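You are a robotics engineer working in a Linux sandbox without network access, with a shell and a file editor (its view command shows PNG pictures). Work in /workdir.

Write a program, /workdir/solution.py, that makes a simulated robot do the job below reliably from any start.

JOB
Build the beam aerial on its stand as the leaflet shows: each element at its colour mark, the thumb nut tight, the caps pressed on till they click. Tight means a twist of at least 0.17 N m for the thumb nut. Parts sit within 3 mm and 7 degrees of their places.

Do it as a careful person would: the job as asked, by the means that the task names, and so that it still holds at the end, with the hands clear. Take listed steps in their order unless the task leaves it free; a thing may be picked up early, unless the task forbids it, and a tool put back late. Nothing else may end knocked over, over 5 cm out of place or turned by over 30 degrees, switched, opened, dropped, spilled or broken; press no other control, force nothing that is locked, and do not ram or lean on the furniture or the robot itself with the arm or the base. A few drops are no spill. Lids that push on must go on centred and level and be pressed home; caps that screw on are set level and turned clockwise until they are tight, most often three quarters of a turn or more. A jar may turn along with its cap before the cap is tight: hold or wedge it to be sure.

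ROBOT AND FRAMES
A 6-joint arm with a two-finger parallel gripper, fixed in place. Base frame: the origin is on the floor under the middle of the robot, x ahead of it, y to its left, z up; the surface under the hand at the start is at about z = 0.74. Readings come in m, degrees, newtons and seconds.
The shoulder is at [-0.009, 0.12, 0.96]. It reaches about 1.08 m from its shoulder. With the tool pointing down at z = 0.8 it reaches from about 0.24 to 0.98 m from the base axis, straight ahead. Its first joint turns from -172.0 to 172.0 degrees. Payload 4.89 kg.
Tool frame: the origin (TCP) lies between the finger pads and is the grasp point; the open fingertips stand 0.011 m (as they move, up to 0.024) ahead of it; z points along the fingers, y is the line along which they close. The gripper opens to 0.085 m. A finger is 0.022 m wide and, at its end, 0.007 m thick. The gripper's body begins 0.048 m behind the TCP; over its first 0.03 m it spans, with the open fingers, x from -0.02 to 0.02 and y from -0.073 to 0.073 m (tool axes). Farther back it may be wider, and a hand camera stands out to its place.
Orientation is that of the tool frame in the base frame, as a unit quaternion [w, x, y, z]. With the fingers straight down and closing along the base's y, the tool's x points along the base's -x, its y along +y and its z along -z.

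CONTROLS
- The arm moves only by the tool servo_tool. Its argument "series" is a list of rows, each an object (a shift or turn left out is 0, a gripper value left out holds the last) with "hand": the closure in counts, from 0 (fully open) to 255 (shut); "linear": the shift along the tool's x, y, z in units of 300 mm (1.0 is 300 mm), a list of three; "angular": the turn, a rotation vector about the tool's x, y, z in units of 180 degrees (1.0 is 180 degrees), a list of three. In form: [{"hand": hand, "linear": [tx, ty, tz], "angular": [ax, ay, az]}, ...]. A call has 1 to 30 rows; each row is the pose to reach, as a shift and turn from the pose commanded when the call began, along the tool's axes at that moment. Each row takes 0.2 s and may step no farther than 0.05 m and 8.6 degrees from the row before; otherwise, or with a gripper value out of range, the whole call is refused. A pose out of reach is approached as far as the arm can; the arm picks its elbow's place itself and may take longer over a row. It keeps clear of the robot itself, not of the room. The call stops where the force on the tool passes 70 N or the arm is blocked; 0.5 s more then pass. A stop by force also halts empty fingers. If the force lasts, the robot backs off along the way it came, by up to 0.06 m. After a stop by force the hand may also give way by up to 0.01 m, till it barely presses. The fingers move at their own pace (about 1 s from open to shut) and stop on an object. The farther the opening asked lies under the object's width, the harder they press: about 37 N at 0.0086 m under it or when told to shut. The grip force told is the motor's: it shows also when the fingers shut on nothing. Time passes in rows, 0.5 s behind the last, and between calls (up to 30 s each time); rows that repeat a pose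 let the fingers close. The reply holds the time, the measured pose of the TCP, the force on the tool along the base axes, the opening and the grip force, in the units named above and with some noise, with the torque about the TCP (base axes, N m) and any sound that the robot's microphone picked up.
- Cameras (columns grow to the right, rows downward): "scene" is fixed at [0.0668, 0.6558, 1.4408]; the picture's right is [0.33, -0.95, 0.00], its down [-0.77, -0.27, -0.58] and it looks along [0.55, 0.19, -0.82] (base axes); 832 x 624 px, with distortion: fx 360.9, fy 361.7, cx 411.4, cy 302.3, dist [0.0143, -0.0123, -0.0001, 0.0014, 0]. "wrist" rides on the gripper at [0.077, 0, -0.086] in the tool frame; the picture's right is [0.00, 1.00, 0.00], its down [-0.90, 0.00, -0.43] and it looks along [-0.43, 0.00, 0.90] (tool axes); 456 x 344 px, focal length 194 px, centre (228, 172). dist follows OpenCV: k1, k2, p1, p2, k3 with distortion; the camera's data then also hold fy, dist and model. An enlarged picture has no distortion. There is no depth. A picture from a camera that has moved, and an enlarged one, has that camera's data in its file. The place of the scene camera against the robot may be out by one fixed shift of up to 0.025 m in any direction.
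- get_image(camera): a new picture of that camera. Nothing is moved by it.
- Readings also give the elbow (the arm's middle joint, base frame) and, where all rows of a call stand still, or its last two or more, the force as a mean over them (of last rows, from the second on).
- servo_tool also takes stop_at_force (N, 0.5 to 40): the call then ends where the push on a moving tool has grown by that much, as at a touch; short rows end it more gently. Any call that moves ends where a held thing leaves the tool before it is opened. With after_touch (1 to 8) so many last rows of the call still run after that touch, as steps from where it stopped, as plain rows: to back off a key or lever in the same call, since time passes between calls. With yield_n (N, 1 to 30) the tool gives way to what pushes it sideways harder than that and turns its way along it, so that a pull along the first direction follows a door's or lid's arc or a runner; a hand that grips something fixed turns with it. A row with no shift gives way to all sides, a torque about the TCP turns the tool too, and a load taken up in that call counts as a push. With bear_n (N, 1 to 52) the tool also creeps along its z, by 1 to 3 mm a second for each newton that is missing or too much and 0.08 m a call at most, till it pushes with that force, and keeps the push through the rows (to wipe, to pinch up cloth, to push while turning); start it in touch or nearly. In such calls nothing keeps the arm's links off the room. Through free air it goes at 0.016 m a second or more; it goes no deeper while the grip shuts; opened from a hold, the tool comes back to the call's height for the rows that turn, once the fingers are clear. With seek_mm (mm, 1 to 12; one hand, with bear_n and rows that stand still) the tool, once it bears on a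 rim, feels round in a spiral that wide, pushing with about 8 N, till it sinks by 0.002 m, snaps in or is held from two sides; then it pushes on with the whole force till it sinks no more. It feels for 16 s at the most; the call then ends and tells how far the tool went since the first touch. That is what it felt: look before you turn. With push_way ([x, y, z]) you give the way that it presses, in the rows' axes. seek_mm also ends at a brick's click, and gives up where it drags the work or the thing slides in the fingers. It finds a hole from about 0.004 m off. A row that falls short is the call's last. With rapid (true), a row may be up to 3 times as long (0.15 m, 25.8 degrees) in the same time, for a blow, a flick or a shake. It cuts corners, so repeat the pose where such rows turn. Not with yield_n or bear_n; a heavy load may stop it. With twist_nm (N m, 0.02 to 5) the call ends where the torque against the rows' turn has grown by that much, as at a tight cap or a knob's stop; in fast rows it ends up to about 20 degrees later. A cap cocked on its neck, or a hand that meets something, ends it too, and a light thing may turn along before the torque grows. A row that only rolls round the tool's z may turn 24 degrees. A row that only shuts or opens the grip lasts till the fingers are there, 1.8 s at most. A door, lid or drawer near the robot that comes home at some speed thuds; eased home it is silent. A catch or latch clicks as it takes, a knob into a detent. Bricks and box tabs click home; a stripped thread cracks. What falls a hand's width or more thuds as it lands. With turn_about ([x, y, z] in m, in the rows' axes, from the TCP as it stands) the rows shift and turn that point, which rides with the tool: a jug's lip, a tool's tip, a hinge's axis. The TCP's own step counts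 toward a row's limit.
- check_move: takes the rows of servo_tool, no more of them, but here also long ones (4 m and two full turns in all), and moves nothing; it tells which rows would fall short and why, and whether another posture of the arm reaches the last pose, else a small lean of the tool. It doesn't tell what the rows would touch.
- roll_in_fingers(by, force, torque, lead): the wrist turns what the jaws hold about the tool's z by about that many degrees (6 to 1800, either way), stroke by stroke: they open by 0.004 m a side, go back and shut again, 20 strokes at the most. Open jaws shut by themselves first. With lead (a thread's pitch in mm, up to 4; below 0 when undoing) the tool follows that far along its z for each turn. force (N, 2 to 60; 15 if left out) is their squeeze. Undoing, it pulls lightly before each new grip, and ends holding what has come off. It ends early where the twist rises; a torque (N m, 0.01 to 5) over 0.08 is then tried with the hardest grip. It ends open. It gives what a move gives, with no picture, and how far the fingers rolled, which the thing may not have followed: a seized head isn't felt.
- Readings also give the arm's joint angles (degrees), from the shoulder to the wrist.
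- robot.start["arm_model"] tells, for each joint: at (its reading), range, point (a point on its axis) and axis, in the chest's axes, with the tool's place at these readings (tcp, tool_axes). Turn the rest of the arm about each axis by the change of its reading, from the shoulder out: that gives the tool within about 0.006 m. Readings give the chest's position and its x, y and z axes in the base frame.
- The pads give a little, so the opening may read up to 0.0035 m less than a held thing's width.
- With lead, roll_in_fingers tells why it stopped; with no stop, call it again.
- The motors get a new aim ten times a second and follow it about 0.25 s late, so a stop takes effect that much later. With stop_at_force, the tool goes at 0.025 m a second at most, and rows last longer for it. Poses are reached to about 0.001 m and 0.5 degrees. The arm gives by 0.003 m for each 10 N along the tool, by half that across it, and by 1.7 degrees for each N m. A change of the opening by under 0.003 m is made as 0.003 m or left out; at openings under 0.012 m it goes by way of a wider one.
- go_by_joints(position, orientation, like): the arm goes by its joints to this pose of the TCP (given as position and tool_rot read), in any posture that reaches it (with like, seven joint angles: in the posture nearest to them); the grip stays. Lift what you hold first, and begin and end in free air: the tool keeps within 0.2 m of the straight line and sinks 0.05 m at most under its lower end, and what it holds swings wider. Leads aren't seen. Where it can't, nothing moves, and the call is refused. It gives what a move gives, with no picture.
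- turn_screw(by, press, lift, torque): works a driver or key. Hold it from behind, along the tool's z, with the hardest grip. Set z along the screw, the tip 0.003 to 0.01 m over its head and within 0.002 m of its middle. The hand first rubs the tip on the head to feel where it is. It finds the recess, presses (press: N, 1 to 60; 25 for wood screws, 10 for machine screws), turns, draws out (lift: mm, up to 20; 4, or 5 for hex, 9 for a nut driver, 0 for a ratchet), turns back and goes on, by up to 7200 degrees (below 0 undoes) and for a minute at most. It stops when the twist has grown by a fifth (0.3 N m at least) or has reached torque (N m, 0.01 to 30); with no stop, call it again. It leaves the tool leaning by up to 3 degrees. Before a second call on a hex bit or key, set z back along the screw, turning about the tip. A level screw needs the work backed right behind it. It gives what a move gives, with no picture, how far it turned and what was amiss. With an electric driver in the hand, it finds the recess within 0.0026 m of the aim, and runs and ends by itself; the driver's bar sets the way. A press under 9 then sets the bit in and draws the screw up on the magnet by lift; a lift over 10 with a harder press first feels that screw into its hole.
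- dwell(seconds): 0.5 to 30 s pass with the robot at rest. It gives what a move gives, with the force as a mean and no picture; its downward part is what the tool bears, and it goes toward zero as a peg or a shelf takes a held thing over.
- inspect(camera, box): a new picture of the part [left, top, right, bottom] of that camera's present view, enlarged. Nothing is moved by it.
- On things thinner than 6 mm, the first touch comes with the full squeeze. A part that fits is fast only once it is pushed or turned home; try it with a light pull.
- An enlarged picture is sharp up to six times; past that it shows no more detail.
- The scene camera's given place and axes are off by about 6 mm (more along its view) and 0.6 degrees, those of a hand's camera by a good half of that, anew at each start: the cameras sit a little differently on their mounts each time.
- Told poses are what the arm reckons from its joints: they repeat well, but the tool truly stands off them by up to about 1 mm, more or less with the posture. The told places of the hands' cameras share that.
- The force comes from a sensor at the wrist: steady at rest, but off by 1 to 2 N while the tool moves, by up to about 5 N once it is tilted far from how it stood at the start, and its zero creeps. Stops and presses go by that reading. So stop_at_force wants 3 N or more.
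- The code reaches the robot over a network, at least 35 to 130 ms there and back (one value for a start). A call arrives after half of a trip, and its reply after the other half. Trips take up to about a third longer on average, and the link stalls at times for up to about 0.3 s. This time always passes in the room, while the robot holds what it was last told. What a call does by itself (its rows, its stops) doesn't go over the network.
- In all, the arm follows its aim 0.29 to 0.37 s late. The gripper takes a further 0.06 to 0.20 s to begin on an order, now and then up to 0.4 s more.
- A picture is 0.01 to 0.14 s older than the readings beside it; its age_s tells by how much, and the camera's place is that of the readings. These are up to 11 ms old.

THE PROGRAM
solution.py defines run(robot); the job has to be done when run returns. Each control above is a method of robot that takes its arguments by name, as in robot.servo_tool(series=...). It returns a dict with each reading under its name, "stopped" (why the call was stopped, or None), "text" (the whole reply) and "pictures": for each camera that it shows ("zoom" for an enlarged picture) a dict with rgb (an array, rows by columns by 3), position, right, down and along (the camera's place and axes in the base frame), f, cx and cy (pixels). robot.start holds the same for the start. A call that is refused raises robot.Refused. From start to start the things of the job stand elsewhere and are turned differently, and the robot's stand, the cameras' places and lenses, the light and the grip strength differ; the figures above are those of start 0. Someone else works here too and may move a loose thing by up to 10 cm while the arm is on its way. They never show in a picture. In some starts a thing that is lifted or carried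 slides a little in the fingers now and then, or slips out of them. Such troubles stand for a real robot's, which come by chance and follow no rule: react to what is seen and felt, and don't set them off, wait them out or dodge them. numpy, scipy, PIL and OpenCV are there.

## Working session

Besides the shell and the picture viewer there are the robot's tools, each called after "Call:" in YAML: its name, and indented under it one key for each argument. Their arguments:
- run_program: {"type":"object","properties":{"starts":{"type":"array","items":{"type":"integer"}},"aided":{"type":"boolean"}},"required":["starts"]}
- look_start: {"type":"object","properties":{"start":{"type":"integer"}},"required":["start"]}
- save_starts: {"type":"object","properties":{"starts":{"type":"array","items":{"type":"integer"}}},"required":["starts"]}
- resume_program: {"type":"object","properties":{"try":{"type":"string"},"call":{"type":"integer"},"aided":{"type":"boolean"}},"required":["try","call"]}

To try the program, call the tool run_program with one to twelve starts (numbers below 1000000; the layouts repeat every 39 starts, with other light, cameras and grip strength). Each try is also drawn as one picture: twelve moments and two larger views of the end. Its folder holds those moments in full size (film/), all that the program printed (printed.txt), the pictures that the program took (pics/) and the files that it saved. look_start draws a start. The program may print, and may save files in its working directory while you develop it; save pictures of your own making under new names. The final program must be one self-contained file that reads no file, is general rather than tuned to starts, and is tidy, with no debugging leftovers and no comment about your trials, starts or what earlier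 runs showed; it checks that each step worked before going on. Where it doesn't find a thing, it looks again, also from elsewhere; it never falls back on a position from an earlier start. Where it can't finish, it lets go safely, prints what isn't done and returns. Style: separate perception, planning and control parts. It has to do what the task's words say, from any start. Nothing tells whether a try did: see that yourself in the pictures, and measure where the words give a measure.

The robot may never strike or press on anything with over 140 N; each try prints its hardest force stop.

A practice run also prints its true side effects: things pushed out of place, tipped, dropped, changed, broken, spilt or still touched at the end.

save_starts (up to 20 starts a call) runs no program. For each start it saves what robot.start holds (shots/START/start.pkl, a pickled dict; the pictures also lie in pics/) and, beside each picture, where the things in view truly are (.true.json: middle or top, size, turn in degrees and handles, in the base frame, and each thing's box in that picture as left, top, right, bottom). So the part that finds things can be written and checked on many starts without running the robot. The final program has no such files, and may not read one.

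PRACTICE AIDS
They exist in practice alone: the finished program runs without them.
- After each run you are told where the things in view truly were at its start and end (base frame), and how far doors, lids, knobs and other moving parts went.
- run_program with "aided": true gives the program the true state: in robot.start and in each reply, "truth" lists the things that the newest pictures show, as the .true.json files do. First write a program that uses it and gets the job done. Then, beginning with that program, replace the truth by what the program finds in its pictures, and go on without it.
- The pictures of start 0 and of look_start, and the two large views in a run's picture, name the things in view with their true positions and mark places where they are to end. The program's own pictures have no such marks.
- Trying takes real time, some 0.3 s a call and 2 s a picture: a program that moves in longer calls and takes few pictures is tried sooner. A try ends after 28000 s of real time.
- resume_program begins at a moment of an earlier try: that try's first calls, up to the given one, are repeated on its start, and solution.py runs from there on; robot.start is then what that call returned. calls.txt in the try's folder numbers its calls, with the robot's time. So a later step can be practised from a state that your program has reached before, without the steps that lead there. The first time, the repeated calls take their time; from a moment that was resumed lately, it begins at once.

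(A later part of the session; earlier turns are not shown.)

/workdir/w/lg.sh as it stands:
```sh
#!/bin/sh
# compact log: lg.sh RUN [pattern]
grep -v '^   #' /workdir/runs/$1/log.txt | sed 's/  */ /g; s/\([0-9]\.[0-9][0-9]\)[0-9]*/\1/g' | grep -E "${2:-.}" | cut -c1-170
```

```bash
cd /workdir; w/lg.sh 017_start4 | grep -vE "^(gripped|leaflet)" | sed -n '/^scene missing/,$p' | head -120; echo ----; w/lg.sh 017_start6 | grep -vE "^(gripped|leaflet)" | sed -n '/^scene missing/,$p' | grep -v "^recog" 
```

```text
scene missing [] n=17
grasp cap 17 33.22 False False [-0.81 -0. -0.57] 3.64
look cap [ 0.25 -0.59 0.02] 1 0.81 <t025>
put down cap [0.60 0.22 0.74] 0.00 0.00 [ 0.49 0.28 -0.81]
look cap [-2.82 1.95 -0.02] 0 0.84 <t027>
TUMBLED cap []
grasp cap 17 52.31 False False [-0.59 -0.37 -0.70] -12.56
look cap [0.54 0.58 0.00] 0 0.82 <t028>
put down cap [0.60 0.21 0.75] -1.00 0.00 [ 0.61 0.35 -0.70]
look cap [ 0.05 -0.19 -0.00] 1 0.34 <t030>
SETBACK the cap isn't where it was
grasp thumb nut 24 31.02 False False [ 0.55 0.14 -0.81] 2.60
look thumb nut [-1.03 -0.43 -0.01] 1 0.64 <t031>
put down thumb nut [0.59 0.22 0.75] 0.00 0.00 [-0.52 0.62 -0.57]
look thumb nut [-7.44 9.84 0.00] 0 0.28 <t033>
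SETBACK the thumb nut isn't where it was
grasp saddle 31 30.55 False False [ 0.56 0.07 -0.81] -3.04
look saddle [-1.35 -0.53 -0.04] 1 0.86 <t034>
put down saddle [0.56 0.21 0.75] 0.00 0.00 [-0.81 0. -0.57]
look saddle [-2.53 -0.20 0.01] 0 0.30 <t036>
SETBACK the saddle isn't where it was
grasp purple element 30 32.64 False False [-0.42 0.38 -0.81] -81.76
look purple element [ 1.15 0.69 -0.01] 1 0.84 <t037>
put down purple element [0.05 0.76 0.74] 0.00 0.00 [-0.62 0.52 -0.57]
look purple element [ 0.33 -0.05 -0.00] 0 0.67 <t039>
TUMBLED purple element [([0.06, 0.76, 0.74], 90)]
grasp boom 5 31.03 False False [ 0.46 0.33 -0.81] 19.11
look boom [-0.93 -0.23 -0.04] 1 0.82 <t040>
put down boom [0.71 0.24 0.75] 0.00 0.00 [-0.28 0.76 -0.57]
look boom [-0.56 0.01 0.02] 0 0.79 <t042>
TUMBLED boom [([0.72, 0.22, 0.75], 90)]
grasp cap 17 32.44 False False [-0.21 0.79 -0.57] 69.23
look cap [ 0.35 -0.65 0.02] 1 0.76 <t043>
put down cap [0.60 0.37 0.74] 0.00 0.00 [ 0.49 0.28 -0.81]
look cap [-1.34 -0.75 -0.02] 0 0.80 <t045>
TUMBLED cap [([0.6, 0.37, 0.74], 90)]
grasp cap 17 52.31 False False [-0.60 -0.35 -0.70] -4.40
look cap [1.00 0.34 0.00] 0 0.79 <t046>
put down cap [0.60 0.36 0.75] -1.00 0.00 [ 0.69 0.12 -0.70]
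look cap [-1.45 -0.35 -0.05 ] -1 0.70 <t048>
TUMBLED cap [([0.6, 0.37, 0.74], 180)]
grasp saddle 31 30.95 False False [ 0.31 -0.48 -0.81] 94.52
look saddle [-0.28 0.59 -0.02 ] 1 0.89 <t049>
put down saddle [0.53 0.27 0.75] 0.00 0.00 [-0.62 -0.52 -0.57]
look saddle [-1.57 -1.14 0.02] 0 0.37 <t051>
SETBACK the saddle isn't where it was
recognise boom [0.71 0.24 0.75] 0 0.94 <t052>
recognise red element [0.25 0.67 0.74] 1 0.85 <t053>
recognise gold element [0.13 0.89 0.74] 1 0.87 <t054>
recognise green element [0.32 0.65 0.74] 1 0.77 <t055>
recognise blue element [0.14 0.73 0.74] 1 0.81 <t056>
recognise purple element [0.05 0.76 0.74] 0 0.82 <t057>
recognise thumb nut [0.60 0.21 0.75] 0 0.67 <t058>
recognise saddle [0.49 0.59 0.74] 1 0.68 <t059>
recognise saddle [0.53 0.27 0.75] 0 0.71 <t060>
recognise saddle [0.23 1.01 0.74] 1 0.23 <t061>
recognise saddle [0.56 0.22 0.75] 0 0.86 <t062>
recognise saddle [0.64 0.29 0.74] 1 0.84 <t063>
recognise saddle [0.19 1.06 0.74] 1 0.24 <t064>
recognise cap [0.60 0.21 0.74] 1 0.47 <t065>
recognise cap [0.20 1.06 0.74] 0 0.32 <t066>
recognise cap [0.75 0.50 0.74] 1 0.79 <t067>
recognise cap [0.60 0.37 0.75] -1 0.83 <t068>
recognise cap [0.64 0.44 0.74] 1 0.74 <t069>
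recognise cap [0.69 0.43 0.74] 1 0.84 <t070>
recognise cap [0.84 0.28 0.75] -1 0.28 <t071>
recognise cap [0.62 0.29 0.74] 1 0.28 <t072>
recognise cap [0.72 0.25 0.74] 1 0.16 <t073>
recognise saddle [0.75 0.13 0.74] 1 0.74 <t074>
recognise cap [0.60 0.21 0.74] 1 0.42 <t075>
recognise cap [0.33 1.01 0.74] 1 0.36 <t076>
recognise cap [0.30 0.99 0.74] 0 0.27 <t077>
scene2 missing ['cap'] n=16
grasp red element 14 1.52 False False [-0. 0. -1.] 22.11
look red element [0.73 0.13 0.00] 1 0.86 <t078>
put down red element [0.24 0.69 0.74] 1.00 0.00 [-0. -0. -1.]
look red element [-0.52 0.87 0.00] 1 0.87 <t080>
grasp boom 5 10.80 False True [-0.20 0.53 -0.81] 58.26
look boom [ 0.10 -1.18 0.01] 0 0.79 <t081>
put down boom [0.75 0.25 0.74] 1.00 0.00 [ 0.52 -0.62 -0.57]
look boom [ 0.24 0.78 -0.05] 1 0.50 <t083>
grasp boom 20 2.03 True False [-0. 0. -1.] -27.51
look boom [ 3.33 -5.70 0.07] 1 0.88 <t084>
grasp boom 20 0.84 True False [ 0. -0. -1.] -24.83
look boom [-0.04 0.08 0.00] 1 0.85 <t085>
carried boom [ 0.80 -0.01 -0.00] [0.00 1.80 0.02] 0.64 <t087>
seat [ 0.29 -0.06 -0.00] -0.04 0.94 <t088>
down boom 1.00 [-0.01 0.18 1.03] [ 0.4 0.2 -0.2]
on pin boom [ 0.12 -0.00 1.06] 0.05 0.82 <t089>
grasp thumb nut 24 11.70 False True [-0.36 0.44 -0.81] -138.69
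look thumb nut [-8.14 5.89 -4.53] 1 0.21 <t090>
SETBACK thumb nut the thumb nut isn't where it was
recognise thumb nut [0.60 0.22 0.75] 0 0.46 <t091>
recognise cap [0.59 0.22 0.74] 1 0.31 <t092>
recognise thumb nut [0.60 0.21 0.75] 0 0.59 <t093>
recognise cap [0.60 0.21 0.74] 1 0.46 <t094>
recognise cap [0.19 1.07 0.74] 0 0.40 <t095>
grasp thumb nut 24 11.64 False True [-0.36 0.44 -0.81] -138.83
look thumb nut [-3.03 7.05 -0.00] 0 0.19 <t096>
SETBACK thumb nut the thumb nut isn't where it was
recognise thumb nut [0.60 0.22 0.75] 0 0.45 <t097>
recognise cap [0.61 0.21 0.74] 0 0.47 <t098>
recognise thumb nut [0.60 0.21 0.75] 0 0.62 <t099>
recognise cap [0.20 1.06 0.74] 0 0.35 <t100>
recognise cap [0.60 0.21 0.74] 1 0.48 <t101>
recognise cap [0.24 1.02 0.74] 0 0.38 <t102>
grasp thumb nut 24 11.80 False True [-0.35 0.44 -0.81] -138.03
look thumb nut [-3.82 5.61 0.00] 0 0.28 <t103>
SETBACK thumb nut the thumb nut isn't where it was
recognise thumb nut [0.60 0.22 0.75] 0 0.47 <t104>
recognise cap [0.58 0.23 0.74] 0 0.38 <t105>
recognise thumb nut [0.60 0.21 0.75] 0 0.60 <t106>
recognise cap [0.57 0.21 0.74] 0 0.61 <t107>
recognise cap [0.20 1.06 0.74] 0 0.42 <t108>
grasp thumb nut 24 11.67 False True [-0.35 0.44 -0.81] -138.25
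look thumb nut [-2.83 6.26 -0.01] 0 0.22 <t109>
SETBACK thumb nut the thumb nut isn't where it was
recognise thumb nut [0.60 0.22 0.75] 0 0.42 <t110>
recognise cap [0.61 0.22 0.74] 0 0.43 <t111>
recognise thumb nut [0.60 0.21 0.75] 0 0.60 <t112>
----
scene missing [] n=17
grasp cap 17 33.31 False False [-0.57 0.57 -0.57] 44.64
look cap [-0.82 0.89 0.03] 1 0.86 <t023>
put down cap [0.65 0.37 0.74 ] 0.00 0.00 [ 0.36 -0.43 -0.81]
look cap [ 1.17 -0.64 0.03] 0 0.71 <t025>
TUMBLED cap [([0.65, 0.38, 0.74], 90)]
grasp thumb nut 24 30.28 False False [ 0.40 -0.40 -0.81] 77.30
look thumb nut [-0.13 0.00 -0.02] 1 0.72 <t026>
put down thumb nut [0.73 0.26 0.75] 0.00 0.00 [-0.52 0.62 -0.57]
look thumb nut [-0.48 -1.46 -0.02] 0 0.70 <t028>
TUMBLED thumb nut [([0.74, 0.25, 0.75], 90)]
no tumble grasp
grasp saddle 26 29.56 False False [-0.50 0.26 -0.81] -145.03
look saddle [-0.66 1.43 0.12] 1 0.86 <t029>
put down saddle [0.79 0.20 0.75] 0.00 0.00 [-0.28 0.76 -0.57]
look saddle [-0.20 -0.49 0.09] 0 0.85 <t031>
TUMBLED saddle [([0.80, 0.19, 0.75], 90)]
grasp saddle 26 50.92 False False [ 0.19 -0.53 -0.81] 85.45
look saddle [-0.12 -1.02 0.09] 0 0.86 <t032>
put down saddle [0.80 0.19 0.75] -1.00 0.00 [ 0.28 0.76 -0.57]
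look saddle [0.05 0.49 0.08] -1 0.84 <t034>
TUMBLED saddle []
no tumble grasp
no tumble grasp
grasp cap 17 32.91 False False [ 0.21 0.79 -0.57] 124.45
look cap [-0.79 1.43 0.03 ] 1 0.82 <t035>
put down cap [0.74 0.41 0.74 ] 0.00 0.00 [ 0.49 0.28 -0.81]
look cap [-0.79 -1.30 0.05] 0 0.85 <t037>
TUMBLED cap []
no tumble grasp
grasp saddle 31 30.56 False False [ 0.40 0.40 -0.81] -29.17
look saddle [-0.80 0.60 0.05 ] 1 0.94 <t038>
put down saddle [0.71 0.31 0.75] 0.00 0.00 [ 0.40 -0.70 -0.57]
look saddle [ 1.05 -1.34 0.02] 0 0.39 <t040>
TUMBLED saddle []
grasp saddle 31 50.25 False False [-0.29 0.49 -0.81] -121.20
look saddle [-1.24 2.55 0.15] 0 0.82 <t041>
put down saddle [0.71 0.31 0.75] -1.00 0.00 [ 0.14 -0.80 -0.57]
look saddle [-0.38 0.30 0.06] -1 0.84 <t043>
TUMBLED saddle []
scene2 missing [] n=17
GIVE UP the boom lies where the hand can't get at it
real 228s cpu 92s calls 209
```

```bash
cd /workdir; ls w w/src runs | head -100; wc -l w/src/*; cat w/build.sh; cat w/hooks.py; cat w/dev.py
```

```text
runs:
003_start0
004_start0
005_start5
006_start5
007_start0
007_start39
007_start78
008_start1
008_start15
008_start22
008_start3
009_start1
009_start22
010_start0
011_start2
011_start39
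011_start78
012_start78
013_start117
013_start39
014_start1
014_start4
015_start2
015_start39
016_start39
017_start4
017_start6

w:
allth.pkl
base.py
bench.py
build.sh
calls.py
corr.pkl
dev.py
dims.py
dims2.py
ed.py
exp_drop.py
exp_nut.py
exp_survey.py
exp_tumble.py
fit0.py
hooks.py
lay.png
lay.py
lg.sh
m0.png
m16.png
m24.png
m32.png
m8.png
mont.py
o1.png
o2.png
ortho.py
showshots.py
slides.py
src
src_old1
stand.pkl
t1.py
t10.py
t11.py
t12.py
t2.py
t20.py
t21.py
t3.py
t4.py
t5.py
t6.py
t7.py
t8.py
t9.py
tt.py
v.png
v2.png

w/src:
a_geometry.py
b_parts.py
c_fit.py
d_survey.py
e_planning.py
f_control.py
g_job.py
  198 w/src/a_geometry.py
  146 w/src/b_parts.py
  281 w/src/c_fit.py
  352 w/src/d_survey.py
  428 w/src/e_planning.py
  109 w/src/f_control.py
  453 w/src/g_job.py
 1967 total
#!/bin/sh
cd /workdir; cat w/src/[a-z]_*.py w/hooks.py $1 > solution.py; python -m py_compile solution.py && wc -l solution.py


# ---- development only ----
import pickle as _pickle, time as _time, traceback as _tb
np.set_printoptions(suppress=True, precision=4, linewidth=200)
_log = None; _count = [0]; _calls = []; _views = {}; _last = {"opening": 0.085}
def _overlay(v, items):
    im = cv2.resize(v.rgb[:, :, ::-1], None, fx=1.5, fy=1.5, interpolation=cv2.INTER_CUBIC)
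    for it in items:
        shape, T = it[:2]
        s = Sight(v, shape, list(it[2]) if len(it) > 2 else []); C = inverse(v.pose) @ T
        pts, tg, n, tr = s.match(C, 2)
        if not len(pts): continue
        px = v.pixels(apply(C, pts)); m = np.abs(((px - tg) * n).sum(1))
        for u, ok in zip(px, (tr > 0.3) & (m < 1.3)):
            cv2.circle(im, tuple(np.round((u + 0.5) * 1.5 - 0.5).astype(int).tolist()), 0, (0, 255, 0) if ok else (0, 0, 255), -1)
    return im
def trace(*words, view=None, items=(), scene=None, planner=None, mounting=None):
    text = " ".join(f"{w:.3f}" if isinstance(w, float) else str(w) for w in words)
    if view is not None:
        _count[0] += 1
        im = _overlay(view, items); cv2.putText(im, f"{_count[0]} " + text[:70], (4, 16), 0, 0.5, (0, 255, 255), 1)
        _views[_count[0]] = dict(words=text, png=cv2.imencode(".png", view.rgb)[1], geo={k: getattr(view, k) for k in ("focal", "centre", "size", "pose", "tool")}, opening=_last["opening"], truth=_calls[-1][2].get("truth"), poses=[it[1] for it in items], call=len(_calls) - 1)
        cv2.imwrite(f"t{_count[0]:03d}.jpg", im); text += f" <t{_count[0]:03d}>"
    if scene is not None:
        _pickle.dump(dict(stand=scene.stand, leaflet=scene.leaflet, parts=[(p.kind.name, p.pose, p.mounted) for p in scene.parts], seen=scene.map.seen, bare=scene.map.bare, points=scene.map.points[0, 0], furniture=[(b.frames, b.halves) for b in planner.furniture], mounting=mounting and vars(mounting)), open(words[0] + ".pkl", "wb"))
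        text += " missing " + str([k.name for k in scene.missing()]) + f" n={len(scene.parts)}"
    if _log: _log.write(text + "\n"); _log.flush()
class _Recorder:
    def __init__(s, robot): s.r = robot; s.start = robot.start; s.Refused = robot.Refused; _calls.append(("start", {}, robot.start))
    def __getattr__(s, name):
        def call(**kw):
            r = getattr(s.r, name)(**kw); _calls.append((name, kw, {k: v for k, v in r.items() if k != "pictures"})); _last["opening"] = r.get("opening", _last["opening"])
            if name not in ("inspect", "get_image"):
                known = ("time_s", "position", "tool_rot", "ft_", "opening", "grip_force", "joint", "elbow", "chest")
                rest = " | ".join(l for l in r["text"].splitlines() if l.strip() and not l.startswith(known + ("mean force",)))
                o = {k: v for k, v in kw.items() if k != "series"}
                hand = kw.get("series", [{}])[0].get("hand", "")
                if o or rest or hand != "" or r["stopped"]:
                    _log.write(f"   #{len(_calls)-1} t={r['time_s']} {name} {len(kw.get('series', []))} {o} h={hand} p={r['position']} f={r['ft_force']} tq={r['ft_torque']} op={r['opening']} g={r['grip_force']} {rest[:400]}\n")
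            return r
        return call
_run = run
def run(robot):
    global _log
    _log = open("log.txt", "w"); t = _time.time()
    try: _run(_Recorder(robot))
    except Exception: _log.write(_tb.format_exc()); print(_tb.format_exc()[-600:])
    finally:
        _log.write(f"real {_time.time()-t:.0f}s cpu {_time.process_time():.0f}s calls {len(_calls)}\n"); _log.flush()
        _pickle.dump(_calls, open("calls.pkl", "wb")); _pickle.dump(_views, open("views.pkl", "wb"))
import glob,pickle,sys,time
def trace(*a,**k): pass
for f in sorted(glob.glob('/workdir/w/src/[a-z]_*.py')): exec(compile(open(f).read(),f,'exec'))
np.set_printoptions(suppress=True,precision=4,linewidth=170)
def load(run,name='shots.pkl'): return pickle.load(open(f'/workdir/runs/{run}/{name}','rb'))
def tile(ims,n,name='/workdir/w/v.png'):
    ims=list(ims)
    while len(ims)%n: ims.append(np.zeros_like(ims[0]))
    cv2.imwrite(name,np.vstack([np.hstack(ims[i:i+n]) for i in range(0,len(ims),n)]))
def overlay(v,items,sc=1):
    im=cv2.resize(v.rgb[:,:,::-1],None,fx=sc,fy=sc,interpolation=cv2.INTER_CUBIC)
    for it in items:
        shape,T=it[:2]
        s=Sight(v,shape,list(it[2]) if len(it)>2 else []); C=inverse(v.pose)@T
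        pts,tg,n,tr=s.match(C,2); px=v.pixels(apply(C,pts)); m=np.abs(((px-tg)*n).sum(1))
        for u,ok in zip(px,(tr>0.3)&(m<1.3)): cv2.circle(im,tuple(np.round((u+0.5)*sc-0.5).astype(int).tolist()),0 if sc==1 else 1,(0,255,0) if ok else (0,0,255),-1)
    return im
def views(run):
    out=load(run,'views.pkl')
    for d in out.values():
        v=View.__new__(View); vars(v).update(d['geo']); v.rgb=cv2.imdecode(d['png'],1); v._slopes={}
        v.hand=[(s,v.tool) for s in fingers(round(d['opening']/MM))+HAND_BODY[:2]]; d['view']=v
    return out
KINDS={'aerial boom':BOOM,'thumb nut':NUT,'element saddle':SADDLE,'keeper cap':CAP,**{k.name:k for k in KIT}}
def truth(c,i,name): return [t for t in c[i][2].get('truth',[]) if name in t['name']]
def planner_of(run):
    d=load(run,'scene.pkl'); sc=Scene(d['stand'],d['leaflet']); sc.parts=[Part(KINDS[n],p,m) for n,p,m in d['parts']]
    sc.map.seen,sc.map.bare=d['seen'],d['bare']
    kin=Kinematics(load(run,'calls.pkl')[0][2]); pl=Planner(kin,sc); pl.note_furniture(); return pl
```

```bash
cd /workdir; cat w/src/a_*.py w/src/b_*.py
```

```text
import contextlib
import functools
import itertools
from dataclasses import dataclass, field, replace

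import cv2
import numpy as np
from scipy import ndimage
from scipy.optimize import least_squares
from scipy.spatial import ConvexHull
from scipy.spatial.transform import Rotation

MM = 1e-3
X, Y, Z = np.eye(3)


# =============================================================================
# Geometry: poses are 4 x 4 matrices, lengths metres, angles degrees
# =============================================================================

def pose(position=(0, 0, 0), rotation=None):
    matrix = np.eye(4)
    matrix[:3, 3] = position
    if rotation is not None:
        matrix[:3, :3] = rotation
    return matrix


def shift(x=0.0, y=0.0, z=0.0):
    return pose((x, y, z))


def turn(axis, degrees):
    return pose(rotation=Rotation.from_rotvec(np.radians(degrees) * np.asarray(axis, float)).as_matrix())


def screw(six):
    """The pose of a shift (three values) and a rotation vector (three, in radians)."""
    return pose(six[:3], cv2.Rodrigues(np.asarray(six[3:6], float))[0])


def inverse(matrix):
    return np.linalg.inv(matrix)


def about(frame, move):
    """A move that is given in this frame's axes and about its origin, as one of the outer frame."""
    return frame @ move @ inverse(frame)


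def apply(matrix, points):
    return np.asarray(points, float) @ matrix[:3, :3].T + matrix[:3, 3]


def place(matrix):
    return matrix[:3, 3].copy()


def rotation_vector(matrix):
    return Rotation.from_matrix(matrix[:3, :3]).as_rotvec()


def angle_of(matrix):
    return float(np.degrees(np.linalg.norm(rotation_vector(matrix))))


def is_close(first, second, distance, degrees):
    step = inverse(first) @ second
    return np.linalg.norm(place(step)) < distance and angle_of(step) < degrees


def unit(vector):
    vector = np.asarray(vector, float)
    return vector / np.maximum(np.linalg.norm(vector, axis=-1, keepdims=True), 1e-12)


def bearing(vector):
    return float(np.degrees(np.arctan2(vector[1], vector[0])))


def heading(degrees):
    return np.array([np.cos(np.radians(degrees)), np.sin(np.radians(degrees)), 0.0])


def wrap(degrees, period=360.0):
    return (degrees + period / 2) % period - period / 2


def flat_distance(a, b):
    return float(np.hypot(a[0] - b[0], a[1] - b[1]))


def blend(start, end, fraction):
    """The pose that lies this far along the straight way between two poses."""
    step = inverse(start) @ end
    return start @ screw(fraction * np.r_[place(step), rotation_vector(step)])


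class Solid:
    """A convex body, given by its corners in millimetres."""

    def __init__(self, corners):
        self.corners = np.asarray(corners, float) * MM
        hull = ConvexHull(self.corners)
        self.planes = np.unique(np.round(hull.equations, 7), axis=0)
        self.ridges = []
        for i, triangle in enumerate(hull.simplices):
            for k, j in enumerate(hull.neighbors[i]):
                first, second = hull.equations[i, :3], hull.equations[j, :3]
                if j > i and first @ second < 0.99999:
                    self.ridges.append((*self.corners[np.delete(triangle, k)], first, second))

    def distance(self, points):
        """How far points lie outside (never overrated); below zero inside."""
        return (points @ self.planes[:, :3].T + self.planes[:, 3]).max(axis=-1)

    def hides(self, points, eye):
        """Which points are out of sight from the eye because of this body."""
        height = points @ self.planes[:, :3].T + self.planes[:, 3] + 0.03 * MM
        rate = (eye - points) @ self.planes[:, :3].T
        rate[np.abs(rate) < 1e-12] = 1e-12
        crossing = -height / rate
        enter = np.where(rate < 0, crossing, 0.0).max(axis=1)
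        leave = np.where(rate > 0, crossing, 1.0).min(axis=1)
        return np.maximum(enter, 0.0) < np.minimum(leave, 1.0)


def block(xs, ys, zs):
    return Solid(list(itertools.product(xs, ys, zs)))


def prism(axis, span, outline):
    """An outline in the two other axes, drawn out along this axis (0, 1 or 2)."""
    return Solid([np.insert(np.array(corner, float), axis, end) for corner in outline for end in span])


def circle(radius, centre, axis=2, sides=32):
    angles = np.arange(sides) * 2 * np.pi / sides
    return np.insert(radius * np.c_[np.cos(angles), np.sin(angles)], axis, 0.0, axis=1) + centre


def lathe(profile, centre=(0, 0, 0), axis=2, sides=32):
    """A round body from pairs of radius and place along its axis."""
    return Solid(np.vstack([circle(radius, centre + along * np.eye(3)[axis], axis, sides)
                            for radius, along in profile]))


class Shape:
    """Convex bodies and outlines drawn on them (holes, marks), with points along all their edges."""

    def __init__(self, solids, outlines=(), spacing=0.8):
        self.solids = list(solids)
        self.corners = np.vstack([solid.corners for solid in self.solids])
        self.low, self.high = self.corners.min(axis=0), self.corners.max(axis=0)
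        self.middle, self.sides = (self.low + self.high) / 2, self.high - self.low
        ridges = [ridge + (False,) for solid in self.solids for ridge in solid.ridges]
        for outline, normal in outlines:
            outline = np.asarray(outline, float) * MM
            ridges += [(a, b, normal, normal, True) for a, b in zip(outline, np.roll(outline, -1, axis=0))]
        rows = []
        for a, b, first, second, drawn in ridges:
            count = max(1, round(np.linalg.norm(b - a) / (spacing * MM)))
            along = (np.arange(count)[:, None] + 0.5) / count
            rows.append(np.c_[a + along * (b - a), np.tile(np.r_[unit(b - a), first, second, drawn], (count, 1))])
        rows = np.vstack(rows)
        points, tangents, first, second, drawn = np.split(rows, [3, 6, 9, 12], axis=1)
        drawn = drawn[:, 0] > 0
        sharp = drawn | ((first * second).sum(axis=1) < np.cos(np.radians(25)))
        filled = self._filled_share(points, tangents, first)
        keep = (filled < 0.95) & (drawn | ~sharp | (np.abs(filled - 0.5) > 0.045))
        self.points, self.tangents, self.sharp = points[keep], tangents[keep], sharp[keep]
        self.first, self.second, self.drawn = first[keep], second[keep], drawn[keep]

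    def _filled_share(self, points, tangents, normals):
        """How much of a small ring round each edge point is material: a half on a mere seam."""
        angles = (np.arange(36) + 0.37)[:, None, None] * np.pi / 18
        ring = points + 0.05 * MM * (np.cos(angles) * normals + np.sin(angles) * np.cross(tangents, normals))
        inside = np.zeros(ring.shape[:2], bool)
        for solid in self.solids:
            near = solid.distance(points) < 0.1 * MM
            inside[:, near] |= solid.distance(ring[:, near]) < 0
        return inside.mean(axis=0)

    def distance(self, points):
        return np.min([solid.distance(points) for solid in self.solids], axis=0)

    def hides(self, points, eye):
        return np.any([solid.hides(points, eye) for solid in self.solids], axis=0)

    def seen_from(self, eye):
        """Indices of the edge points that show from the eye: creases that face it, and outlines."""
        sight = unit(eye - self.points)
        first, second = (sight * self.first).sum(axis=1), (sight * self.second).sum(axis=1)
        index = np.flatnonzero(np.where(self.sharp, np.maximum(first, second) > 0.03, first * second < 0))
        return index[~self.hides(self.points[index], eye)]

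    def box_corners(self):
        return np.array(list(itertools.product(*zip(self.low, self.high))))


# =============================================================================
# The kit and the hand: shapes in millimetres, each about its hole, underside at zero
# =============================================================================

SIDES = (1, -1)
PINS = (-150, -85, -42, 48, 135)
BOOM_SEAT, BOOM_TOP, STUD_TOP, PIN_TOP = 64, 84, 92, 112    # heights over the table
SADDLE_SEAT, ELEMENT_SEAT, CAP_SEAT = 76, 88, 102
MARK = (14.5, 19.5)                                         # a colour mark's span, from its pin
HUES = {"red": 0, "gold": 43, "green": 135, "blue": 220, "purple": 278, "orange": 20, "teal": 185}
ELEMENT_LENGTHS = {"red": 172, "gold": 163, "green": 153, "blue": 147, "purple": 141}


def peg(radius, foot, top, x=0.0):
    return lathe([(radius, foot), (radius, top - 1.3), (radius - 1, top)], (x, 0, 0), sides=20)


def hole(radius, height, x=0.0, y=0.0, normal=Z):
    return circle(radius, (x, y, height)), normal


LOCATING_PIN = Shape([peg(2.45, BOOM_SEAT, 73, 22)], spacing=0.3)
STAND = Shape(
    [block((-48, 48), (-38, 38), (0, 6)), lathe([(12.5, 6), (12.5, 56)]), block((-30, 30), (-15.4, 15.4), (56, 64)),
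     peg(3, BOOM_SEAT, STUD_TOP), *LOCATING_PIN.solids]
    + [prism(0, (-26, 26), [(s * 10.4, 64), (s * 15.4, 64), (s * 15.4, 72), (s * 12.2, 72), (s * 10.4, 70)])
       for s in SIDES],
    [hole(4, 6.3, a * 38, b * 28) for a in SIDES for b in SIDES], spacing=1.2)

LEAFLET = Shape([block((-211, 211), (0, 303), (-2, 0))], spacing=6.0)   # x along its lower edge
LEAFLET_FOOT = Shape([block((-211, 211), (0, 195), (0, 2))], spacing=20.0)
LEAFLET_SLOPE = turn(X, 60)


@dataclass(frozen=True)
class Grip:
    """Where the pads take a part (millimetres, in the part's frame)."""
    width: float
    centre: tuple           # a point that has to lie between the pads
    across: int             # the axis along which they close
    bite: float             # how far the fingertips go past that point, at the most
    cost: float = 0.0


@dataclass(eq=False)
class Kind:
    """A sort of part."""
    name: str
    colour: str
    shape: Shape
    twins: tuple            # the turns about its hole that leave it looking the same
    tumbles: list           # the attitudes, other than upright, in which it can lie
    grips: list             # with these it can be put on the aerial
    other_grips: list       # with these it can only be moved or turned over

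    @property
    def attitudes(self):
        return [pose(), *self.tumbles]

    @property
    def is_long(self):
        return self.shape.sides.max() > 0.1


ROUND = tuple(range(0, 360, 15))

BOOM = Kind(
    "boom", "white",
    Shape([block((-176, 162), (-10, 10), (0, 20))] + [peg(2.5, 20, 48, x) for x in PINS],
          [hole(radius, z, x, normal=up) for radius, x in ((3.4, 0), (2.9, 22)) for z, up in ((20, Z), (0, -Z))]
          + [([(x + MARK[a], b * 9.5, 20) for a, b in ((0, 1), (1, 1), (1, -1), (0, -1))], Z) for x in PINS], 1.0),
    (0,), [turn(X, 90), turn(X, -90)],
    [Grip(20, (x, 0, 15), 1, 7, abs(x + 7) / 25) for x in (-7, -63, 70)],
    [Grip(5, (-42, 0, 38), 0, 8, 1), Grip(5, (48, 0, 38), 0, 8, 3)]
    + [Grip(20, (x, 0, 10), 2, 7, abs(x + 7) / 25) for x in (-7, -63, 70)])

NUT = Kind(
    "thumb nut", "orange",
    Shape([lathe([(7, 0), (7, 4.15)]), lathe([(12, 4.15), (12, 14.95)])],
          [hole(3.2, 14.95), hole(3.2, 0, normal=-Z)], 0.5),
    ROUND, [turn(X, 90), turn(X, 180)], [Grip(24, (0, 0, 10), 0, 6.5)], [Grip(24, (0, 0, 7.5), 0, 4, 0.5)])

SADDLE = Kind(
    "saddle", "white",
    Shape([block((-13, 13), (-15.5, 15.5), (8, 12))]
          + [prism(0, (-13, 13), [(s * 10.4, 8), (s * 15.5, 8), (s * 15.5, 0), (s * 12, 0), (s * 10.4, 1.9)])
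             for s in SIDES]
          + [prism(1, (-15.5, 15.5), [(s * 7.4, 12), (s * 13, 12), (s * 13, 20), (s * 9.2, 20), (s * 7.4, 18)])
             for s in SIDES],
          [hole(3, 12), hole(3, 8, normal=-Z)], 0.5),
    (0, 180), [turn(X, 90), turn(Y, 90), turn(X, 180)],
    [Grip(31, (0, 0, 9), 1, 5.5), Grip(26, (0, 0, 13), 0, 4, 0.3)], [])

ELEMENTS = {colour: Kind(
    f"{colour} element", colour,
    Shape([block((-7, 7), (-15, 15), (0, 14)), lathe([(3.8, -length / 2), (3.8, length / 2)], (0, 0, 7), axis=1)],
          [hole(2.85, 14), hole(2.85, 0, normal=-Z)], 0.7),
    (0, 180), [turn(Y, 90)], [Grip(14, (0, 0, 9), 0, 5)],
    [Grip(14, (0, 0, 7), 2, 4)] + [Grip(30, (x, 0, 12), 1, 1.8, 4) for x in (-5, 5)]
    + [Grip(7.5, (0, s * y, 7), across, 4.5, y / 20) for s in SIDES for y in (30, 58) for across in (0, 2)])
    for colour, length in ELEMENT_LENGTHS.items()}

CAP = Kind(
    "cap", "black", Shape([lathe([(8.4, 0), (8.4, 14), (6.5, 16.5)])], [hole(3.2, 0, normal=-Z)], 0.5),
    ROUND, [turn(X, 90), turn(X, 180)], [Grip(17, (0, 0, 10), 0, 6.5)], [Grip(17, (0, 0, 3), 0, 6.5, 0.5)])

KIT = {BOOM: 1, **{kind: 1 for kind in ELEMENTS.values()}, NUT: 1, SADDLE: 5, CAP: 5}


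@dataclass(eq=False)
class Part:
    kind: Kind
    pose: np.ndarray
    mounted: bool = False

    @property
    def middle(self):
        return apply(self.pose, self.kind.shape.middle)


def resting(kind, attitude, centre, degrees, level):
    """The pose of a part that lies in this attitude on a level plane, its middle over this point."""
    turned = turn(Z, degrees) @ attitude
    middle = apply(turned, kind.shape.middle)
    lowest = apply(turned, kind.shape.corners)[:, 2].min()
    return shift(centre[0] - middle[0], centre[1] - middle[1], level - lowest) @ turned


def fingertips(opening):
    """How far the fingertips stand ahead of the tool's origin at this opening (millimetres)."""
    return np.sqrt(57.5 ** 2 - (opening / 2 - 5.7) ** 2) - 33.5


@functools.lru_cache(maxsize=None)
def fingers(opening):
    tip, inner = fingertips(opening), opening / 2
    pieces = [(11, 0, 6.6, 37.5, 0), (7.5, 6.6, 13.5, 38, 6), (14, 0, 32, 58, 37)]
    return [block((-half, half), (s * (inner + near), s * (inner + far)), (tip - top, tip - end))
            for half, near, far, top, end in pieces for s in SIDES]


HAND_CAMERA = (0.077, 0.0, -0.086)
HAND_BODY = [block((-20, 20), (-73, 73), (-100, -48)), block((-20, 20), (-45, 45), (-48, -36)),
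             block((-40, 40), (-40, 40), (-290, -78)), block((-55, 99), (-15, 15), (-122, -81))]
```

```bash
cd /workdir; cat w/src/c_*.py
```

```text
# =============================================================================
# Perception 1: pictures, and fitting a known shape to the edges in them
# =============================================================================

FAINT, CLEAR = 1.0, 4.0     # edge strengths: no more than grain, and beyond doubt


@dataclass
class Mounting:
    """How the hand's camera sits, against what its pictures tell of it."""
    told: np.ndarray                                            # its told pose on the tool
    drift: np.ndarray = field(default_factory=lambda: np.zeros(3))    # of told places, base frame
    correction: np.ndarray = field(default_factory=pose)        # its true pose in the told one
    lens: float = 1.0                                           # true focal length over told

    @property
    def on_tool(self):
        return self.told @ self.correction


def told_pose(picture):
    left, _, right = np.linalg.svd(np.array([picture["right"], picture["down"], picture["along"]]).T)
    return pose(picture["position"], left @ right)


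class View:
    """A picture of the hand's camera, with the poses of camera and tool when it was taken."""

    def __init__(self, picture, mounting, opening):
        self.rgb = np.ascontiguousarray(picture["rgb"])
        self.focal = picture["f"] * mounting.lens
        self.centre = np.array([picture["cx"], picture["cy"]], float) - 0.5
        self.size = np.array(self.rgb.shape[1::-1])
        self.pose = pose(-mounting.drift) @ told_pose(picture) @ mounting.correction
        self.tool = self.pose @ inverse(mounting.on_tool)
        self.hand = [(solid, self.tool) for solid in fingers(round(opening / MM)) + HAND_BODY[:2]]
        self._slopes = {}

    @property
    def eye(self):
        return place(self.pose)

    def pixels(self, in_camera):
        return in_camera[..., :2] / np.maximum(in_camera[..., 2:], 1e-3) * self.focal + self.centre

    def project(self, points):
        return self.pixels(apply(inverse(self.pose), points))

    def covers(self, pixels, border=0.0):
        return ((pixels >= border) & (pixels <= self.size - 1 - border)).all(axis=-1)

    def shows(self, points, screens=()):
        """Which points are in the picture, hidden neither by the hand nor by these (body, pose) pairs."""
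        in_camera = apply(inverse(self.pose), points)
        shown = (in_camera[:, 2] > 0.02) & self.covers(self.pixels(in_camera), 3)
        for body, where in [*self.hand, *screens]:
            to_body = inverse(where)
            shown[shown] = ~body.hides(apply(to_body, points[shown]), apply(to_body, self.eye))
        return shown

    def silhouette(self, screens, border=3):
        """The pixels that the hand and these (shape, pose) pairs cover, with a border round them."""
        mask = np.zeros(self.rgb.shape[:2], np.uint8)
        for solid, where in self.hand + [(solid, where) for shape, where in screens for solid in shape.solids]:
            corners = np.clip(self.project(apply(where, solid.corners)), -2e4, 2e4)
            cv2.fillConvexPoly(mask, cv2.convexHull(np.round(corners).astype(np.int32)), 1)
        return ndimage.binary_dilation(mask, iterations=border)

    def on_level(self, pixels, height):
        """Where the rays of these pixels meet the level plane at this height."""
        flat = (np.asarray(pixels, float) - self.centre) / self.focal
        rays = np.concatenate([flat, np.ones_like(flat[..., :1])], axis=-1) @ self.pose[:3, :3].T
        return self.eye + rays * (height - self.eye[2]) / np.minimum(rays[..., 2:], -1e-3)

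    def slopes(self, blur):
        """Colour gradients (along columns, along rows), evened out between dark and bright parts."""
        if blur not in self._slopes:
            smooth = cv2.GaussianBlur(16 * np.sqrt(self.rgb.astype(np.float32) + 8), (0, 0), blur)
            self._slopes[blur] = [cv2.Sobel(smooth, cv2.CV_32F, *order, scale=blur / 8) for order in ((1, 0), (0, 1))]
        return self._slopes[blur]

    def edge_strength(self, pixels, normals, blur):
        across, down = (sample(slope, pixels) for slope in self.slopes(blur))
        along_normal = np.linalg.norm(across * normals[..., :1] + down * normals[..., 1:], axis=-1)
        along_edge = np.linalg.norm(down * normals[..., :1] - across * normals[..., 1:], axis=-1)
        return np.maximum(along_normal - 0.7 * along_edge, 0.0)


def sample(image, pixels):
    """The image's values at an array of pixels; zero outside it."""
    flat = np.asarray(pixels, np.float32).reshape(-1, 2)
    padded = np.resize(flat, (-(-max(len(flat), 1) // 1024), 1024, 2))
    values = cv2.remap(image, padded, None, cv2.INTER_LINEAR)
    return values.reshape(-1, *image.shape[2:])[:len(flat)].reshape(*np.shape(pixels)[:-1], *image.shape[2:])


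@dataclass
class Sight:
    """A shape in one view. `screens` are (shape, pose) pairs that may stand before it."""
    view: View
    shape: Shape
    screens: list = field(default_factory=list)
    only_drawn: bool = False        # of all its edges, only holes and marks count

    def edges(self, in_camera, limit=900):
        """Visible edge points of the shape, with their pixels and their normals in the picture."""
        index = self.shape.seen_from(place(inverse(in_camera)))
        index = index[self.shape.drawn[index]] if self.only_drawn else index
        points = apply(in_camera, self.shape.points[index])
        shown = self.view.shows(apply(self.view.pose, points), self.screens)
        index, points = index[shown], points[shown]
        if len(index) > limit:
            some = np.linspace(0, len(index) - 1, limit).astype(int)
            index, points = index[some], points[some]
        pixels = self.view.pixels(points)
        ahead = self.view.pixels(points + 0.1 * MM * self.shape.tangents[index] @ in_camera[:3, :3].T)
        return self.shape.points[index], pixels, unit(ahead - pixels)[:, ::-1] * (1, -1)

    def match(self, in_camera, reach):
        """For each visible edge point, the likeliest picture edge within `reach` pixels across it."""
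        points, pixels, normals = self.edges(in_camera)
        steps = np.arange(-np.ceil(reach) - 1, np.ceil(reach) + 1.1, 0.5)
        spots = pixels[:, None] + steps[:, None] * normals[:, None]
        strength = self.view.edge_strength(spots, normals[:, None], 1.0)
        middle = strength[:, 1:-1]
        peaks = np.where((middle >= strength[:, :-2]) & (middle > strength[:, 2:]), middle, 0.0)
        liking = np.sqrt(np.minimum(peaks, 30.0)) * np.exp(-0.5 * (steps[1:-1] / (0.7 * reach)) ** 2)
        rows, best = np.arange(len(points)), liking.argmax(axis=1)
        before, top, after = (strength[rows, best + k] for k in range(3))
        offsets = steps[best + 1] + 0.25 * (before - after) / np.minimum(before - 2 * top + after, -1e-6)
        trust = np.clip((peaks[rows, best] - FAINT) / (CLEAR - FAINT), 0.0, 1.0)
        offsets = np.where(trust > 0, offsets, 0.0)
        return points, pixels + offsets[:, None] * normals, normals, trust

    def share_in_sight(self, where):
        """How much of the shape's side toward the camera is in the picture and not hidden."""
        points = apply(where, self.shape.points[self.shape.seen_from(apply(inverse(where), self.view.eye))])
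        return float(np.mean(self.view.shows(points, self.screens)))

    def support(self, where, unseen=0.0):
        """The share of the visible edges that the picture bears out, for this pose."""
        points, targets, normals, trust = self.match(inverse(self.view.pose) @ where, 2)
        if len(points) <= 10:
            return unseen
        close = np.linalg.norm(self.view.project(apply(where, points)) - targets, axis=1) < 1.3
        return float(edge_weights(normals) @ (trust * close))


def edge_weights(normals):
    """Weights that sum to one. A point counts for less the more points lie on edges that run the same way."""
    weights = 1 / ((np.abs(normals @ normals.T) > 0.965).mean(axis=1) + 0.1)
    return weights / weights.sum()


def fit_edges(sights, poses_in_camera, guess, leeway, reaches=(8, 5, 3, 2, 2)):
    """Adjusts parameters till the shapes' edges lie on the pictures' edges.

    `poses_in_camera` turns the parameters into one pose for each sight, and `leeway` tells how far
    each of them is expected to stray from the guess. Gives the parameters, and for each sight the
    share of its edge points that the picture bears out.
    """
    guess, leeway = np.array(guess, float), np.array(leeway, float)
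    values, matches = guess.copy(), []

    def misses(trial):
        return [((sight.view.pixels(apply(where, points)) - targets) * normals).sum(axis=1)
                for sight, where, (points, targets, normals, _) in zip(sights, poses_in_camera(trial), matches)]

    for reach in reaches:
        matches = [sight.match(where, reach) for sight, where in zip(sights, poses_in_camera(values))]
        trust = np.concatenate([match[3] for match in matches])
        miss = np.concatenate(misses(values))
        slope = np.array([np.concatenate(misses(values + 1e-5 * axis)) - miss for axis in np.eye(len(values))]).T / 1e-5
        step = np.zeros(len(values))
        for softness in (0.6, 0.4, 0.3, 0.3):
            weight = 0.05 * trust / (1 + ((miss + slope @ step) / (softness * reach)) ** 2) ** 2
            normal = slope.T @ (slope * weight[:, None]) + np.diag(leeway ** -2)
            step = -np.linalg.solve(normal, slope.T @ (weight * miss) + (values - guess) / leeway ** 2)
        values = values + step
    support = [float(edge_weights(match[2]) @ (match[3] * (np.abs(miss) < 1.3))) if len(miss) > 10 else 0.0
               for match, miss in zip(matches, misses(values))]
    return values, support


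def search_edges(sight, poses, moves, blur=2.0):
    """The best of these poses, each tried with all these shifts (base frame), and its edge score."""
    best = (-1.0, None)
    to_camera = inverse(sight.view.pose)
    for where in poses:
        points, _, normals = sight.edges(to_camera @ where, 250)
        if len(points) < 10:
            continue
        pixels = sight.view.pixels(apply(to_camera @ where, points) + (moves @ to_camera[:3, :3].T)[:, None])
        strength = sight.view.edge_strength(pixels, normals, blur)
        scores = (strength / (strength + 8.0)) @ edge_weights(normals)
        if scores.max() > best[0]:
            best = (float(scores.max()), pose(moves[scores.argmax()]) @ where)
    return best[1], best[0]


def grid(reach, step, along=X, slack=0.0):
    """Level shifts that fill a square, or with `slack` one that is drawn out along a direction."""
    first, second = (np.arange(-round(end / step), round(end / step) + 1) * step for end in (reach + slack, reach))
    return (first[:, None, None] * along + second[None, :, None] * np.cross(Z, along)).reshape(-1, 3)


def refine(sight, rough, frame, leeway, reaches=(8, 5, 3, 2, 2)):
    """A shape's pose and support, fitted by shifts along and turns (radians) about this frame's axes."""
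    to_frame, in_frame = inverse(sight.view.pose) @ frame, inverse(frame) @ rough
    values, support = fit_edges([sight], lambda trial: [to_frame @ screw(trial) @ in_frame], np.zeros(6),
                                np.maximum(leeway, 1e-6), reaches)
    return frame @ screw(values) @ in_frame, support[0]


def locate(sight, guess, reach, swing, rise=0.3 * MM, tilt=0.0, slack=0.0):
    """Where a resting shape is, and its support.

    It lies within `reach` of the guess (lengthwise by `slack` more) and is turned by `swing` degrees at most.
    """
    middle = pose(apply(guess, sight.shape.middle))
    pixel = max(apply(inverse(sight.view.pose), place(middle))[2], 0.05) / sight.view.focal
    blur = np.ceil(max(2.0, reach / 12 / pixel))
    stride = np.degrees(4 * blur * pixel / sight.shape.sides.max())
    turns = np.linspace(-swing, swing, 2 * round(swing / stride) + 1) if swing > stride / 2 else [0.0]
    poses = [about(middle, turn(Z, degrees)) @ guess for degrees in turns]
    along = heading(bearing(guess[:3, sight.shape.sides.argmax()]))
    rough, _ = search_edges(sight, poses, grid(reach, blur * pixel, along, slack), blur)
    if rough is None:
        return guess, 0.0
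    return refine(sight, rough, pose(apply(rough, sight.shape.middle)),
                  (5 * MM, 5 * MM, rise, tilt, tilt, 0.1 if swing else 0))


def locate_upright(sight, guess, heights, play, pivot=0.0):
    """Where a shape is that may have slid up or down, and pivoted about its y by some degrees; and its support."""
    turns = np.linspace(-pivot, pivot, 2 * round(pivot / 0.4) + 1)
    middle = guess @ pose(sight.shape.middle)
    rough, _ = search_edges(sight, [about(middle, turn(Y, degrees)) @ guess for degrees in turns],
                            np.arange(*heights, 0.3 * MM)[:, None] * Z, 3.0)
    if rough is None:
        return guess, 0.0
    return refine(sight, rough, rough @ pose(sight.shape.middle), (play, play, 2 * MM, 0, 0.03 * (pivot > 0), 20 * play))


def calibrate(shots, stand, opening):
    """The camera's mounting and the stand's pose, from (tool pose, picture) pairs of the stand."""
    tools, told = np.array([tool for tool, _ in shots]), np.array([told_pose(picture) for _, picture in shots])
    turned = Rotation.from_matrix(tools[:, :3, :3].transpose(0, 2, 1) @ told[:, :3, :3]).mean().as_matrix()
    rows = [np.c_[camera[:3, :3] @ turned.T, np.eye(3)] for camera in told] + [np.c_[np.zeros((3, 3)), np.eye(3) / 20]]
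    found = np.linalg.lstsq(np.vstack(rows), np.r_[(told - tools)[:, :3, 3].ravel(), 0, 0, 0], rcond=None)[0]
    mounting = Mounting(pose(found[:3], turned), found[3:])
    sights = [Sight(View(picture, mounting, opening), STAND) for _, picture in shots]
    leeway = np.array([20 * MM] * 3 + [0.1] + [8 * MM] * 3 + [0.02] * 3 + [0.01])

    def moved(values):
        return pose(values[:3]) @ stand @ turn(Z, np.degrees(values[3]))

    def in_cameras(values):
        lens = np.diag([1 + values[10], 1 + values[10], 1, 1]) @ inverse(screw(values[4:10]))
        return [lens @ inverse(sight.view.pose) @ moved(values) for sight in sights]

    singly = [locate(sight, stand, 18 * MM, 3, rise=10 * MM) for sight in sights]
    corners = STAND.box_corners()

    def misses(values):
        return np.concatenate([values / leeway] + [
            support * (sight.view.pixels(apply(where, corners)) - sight.view.project(apply(alone, corners))).ravel()
            for sight, where, (alone, support) in zip(sights, in_cameras(values), singly)])

    rough = least_squares(misses, np.zeros(len(leeway)), x_scale=leeway, loss="soft_l1").x
    values, support = fit_edges(sights, in_cameras, rough, leeway, (5, 3, 2, 2))
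    mounting.correction, mounting.lens = screw(values[4:10]), 1 + values[10]
    stand = moved(values)
    views = [View(picture, mounting, opening) for _, picture in shots]

    def pin_support(where):
        return np.mean([Sight(view, LOCATING_PIN, [(STAND, where)]).support(where) for view in views])

    return mounting, max((stand, stand @ turn(Z, 180)), key=pin_support), float(np.median(support))
```

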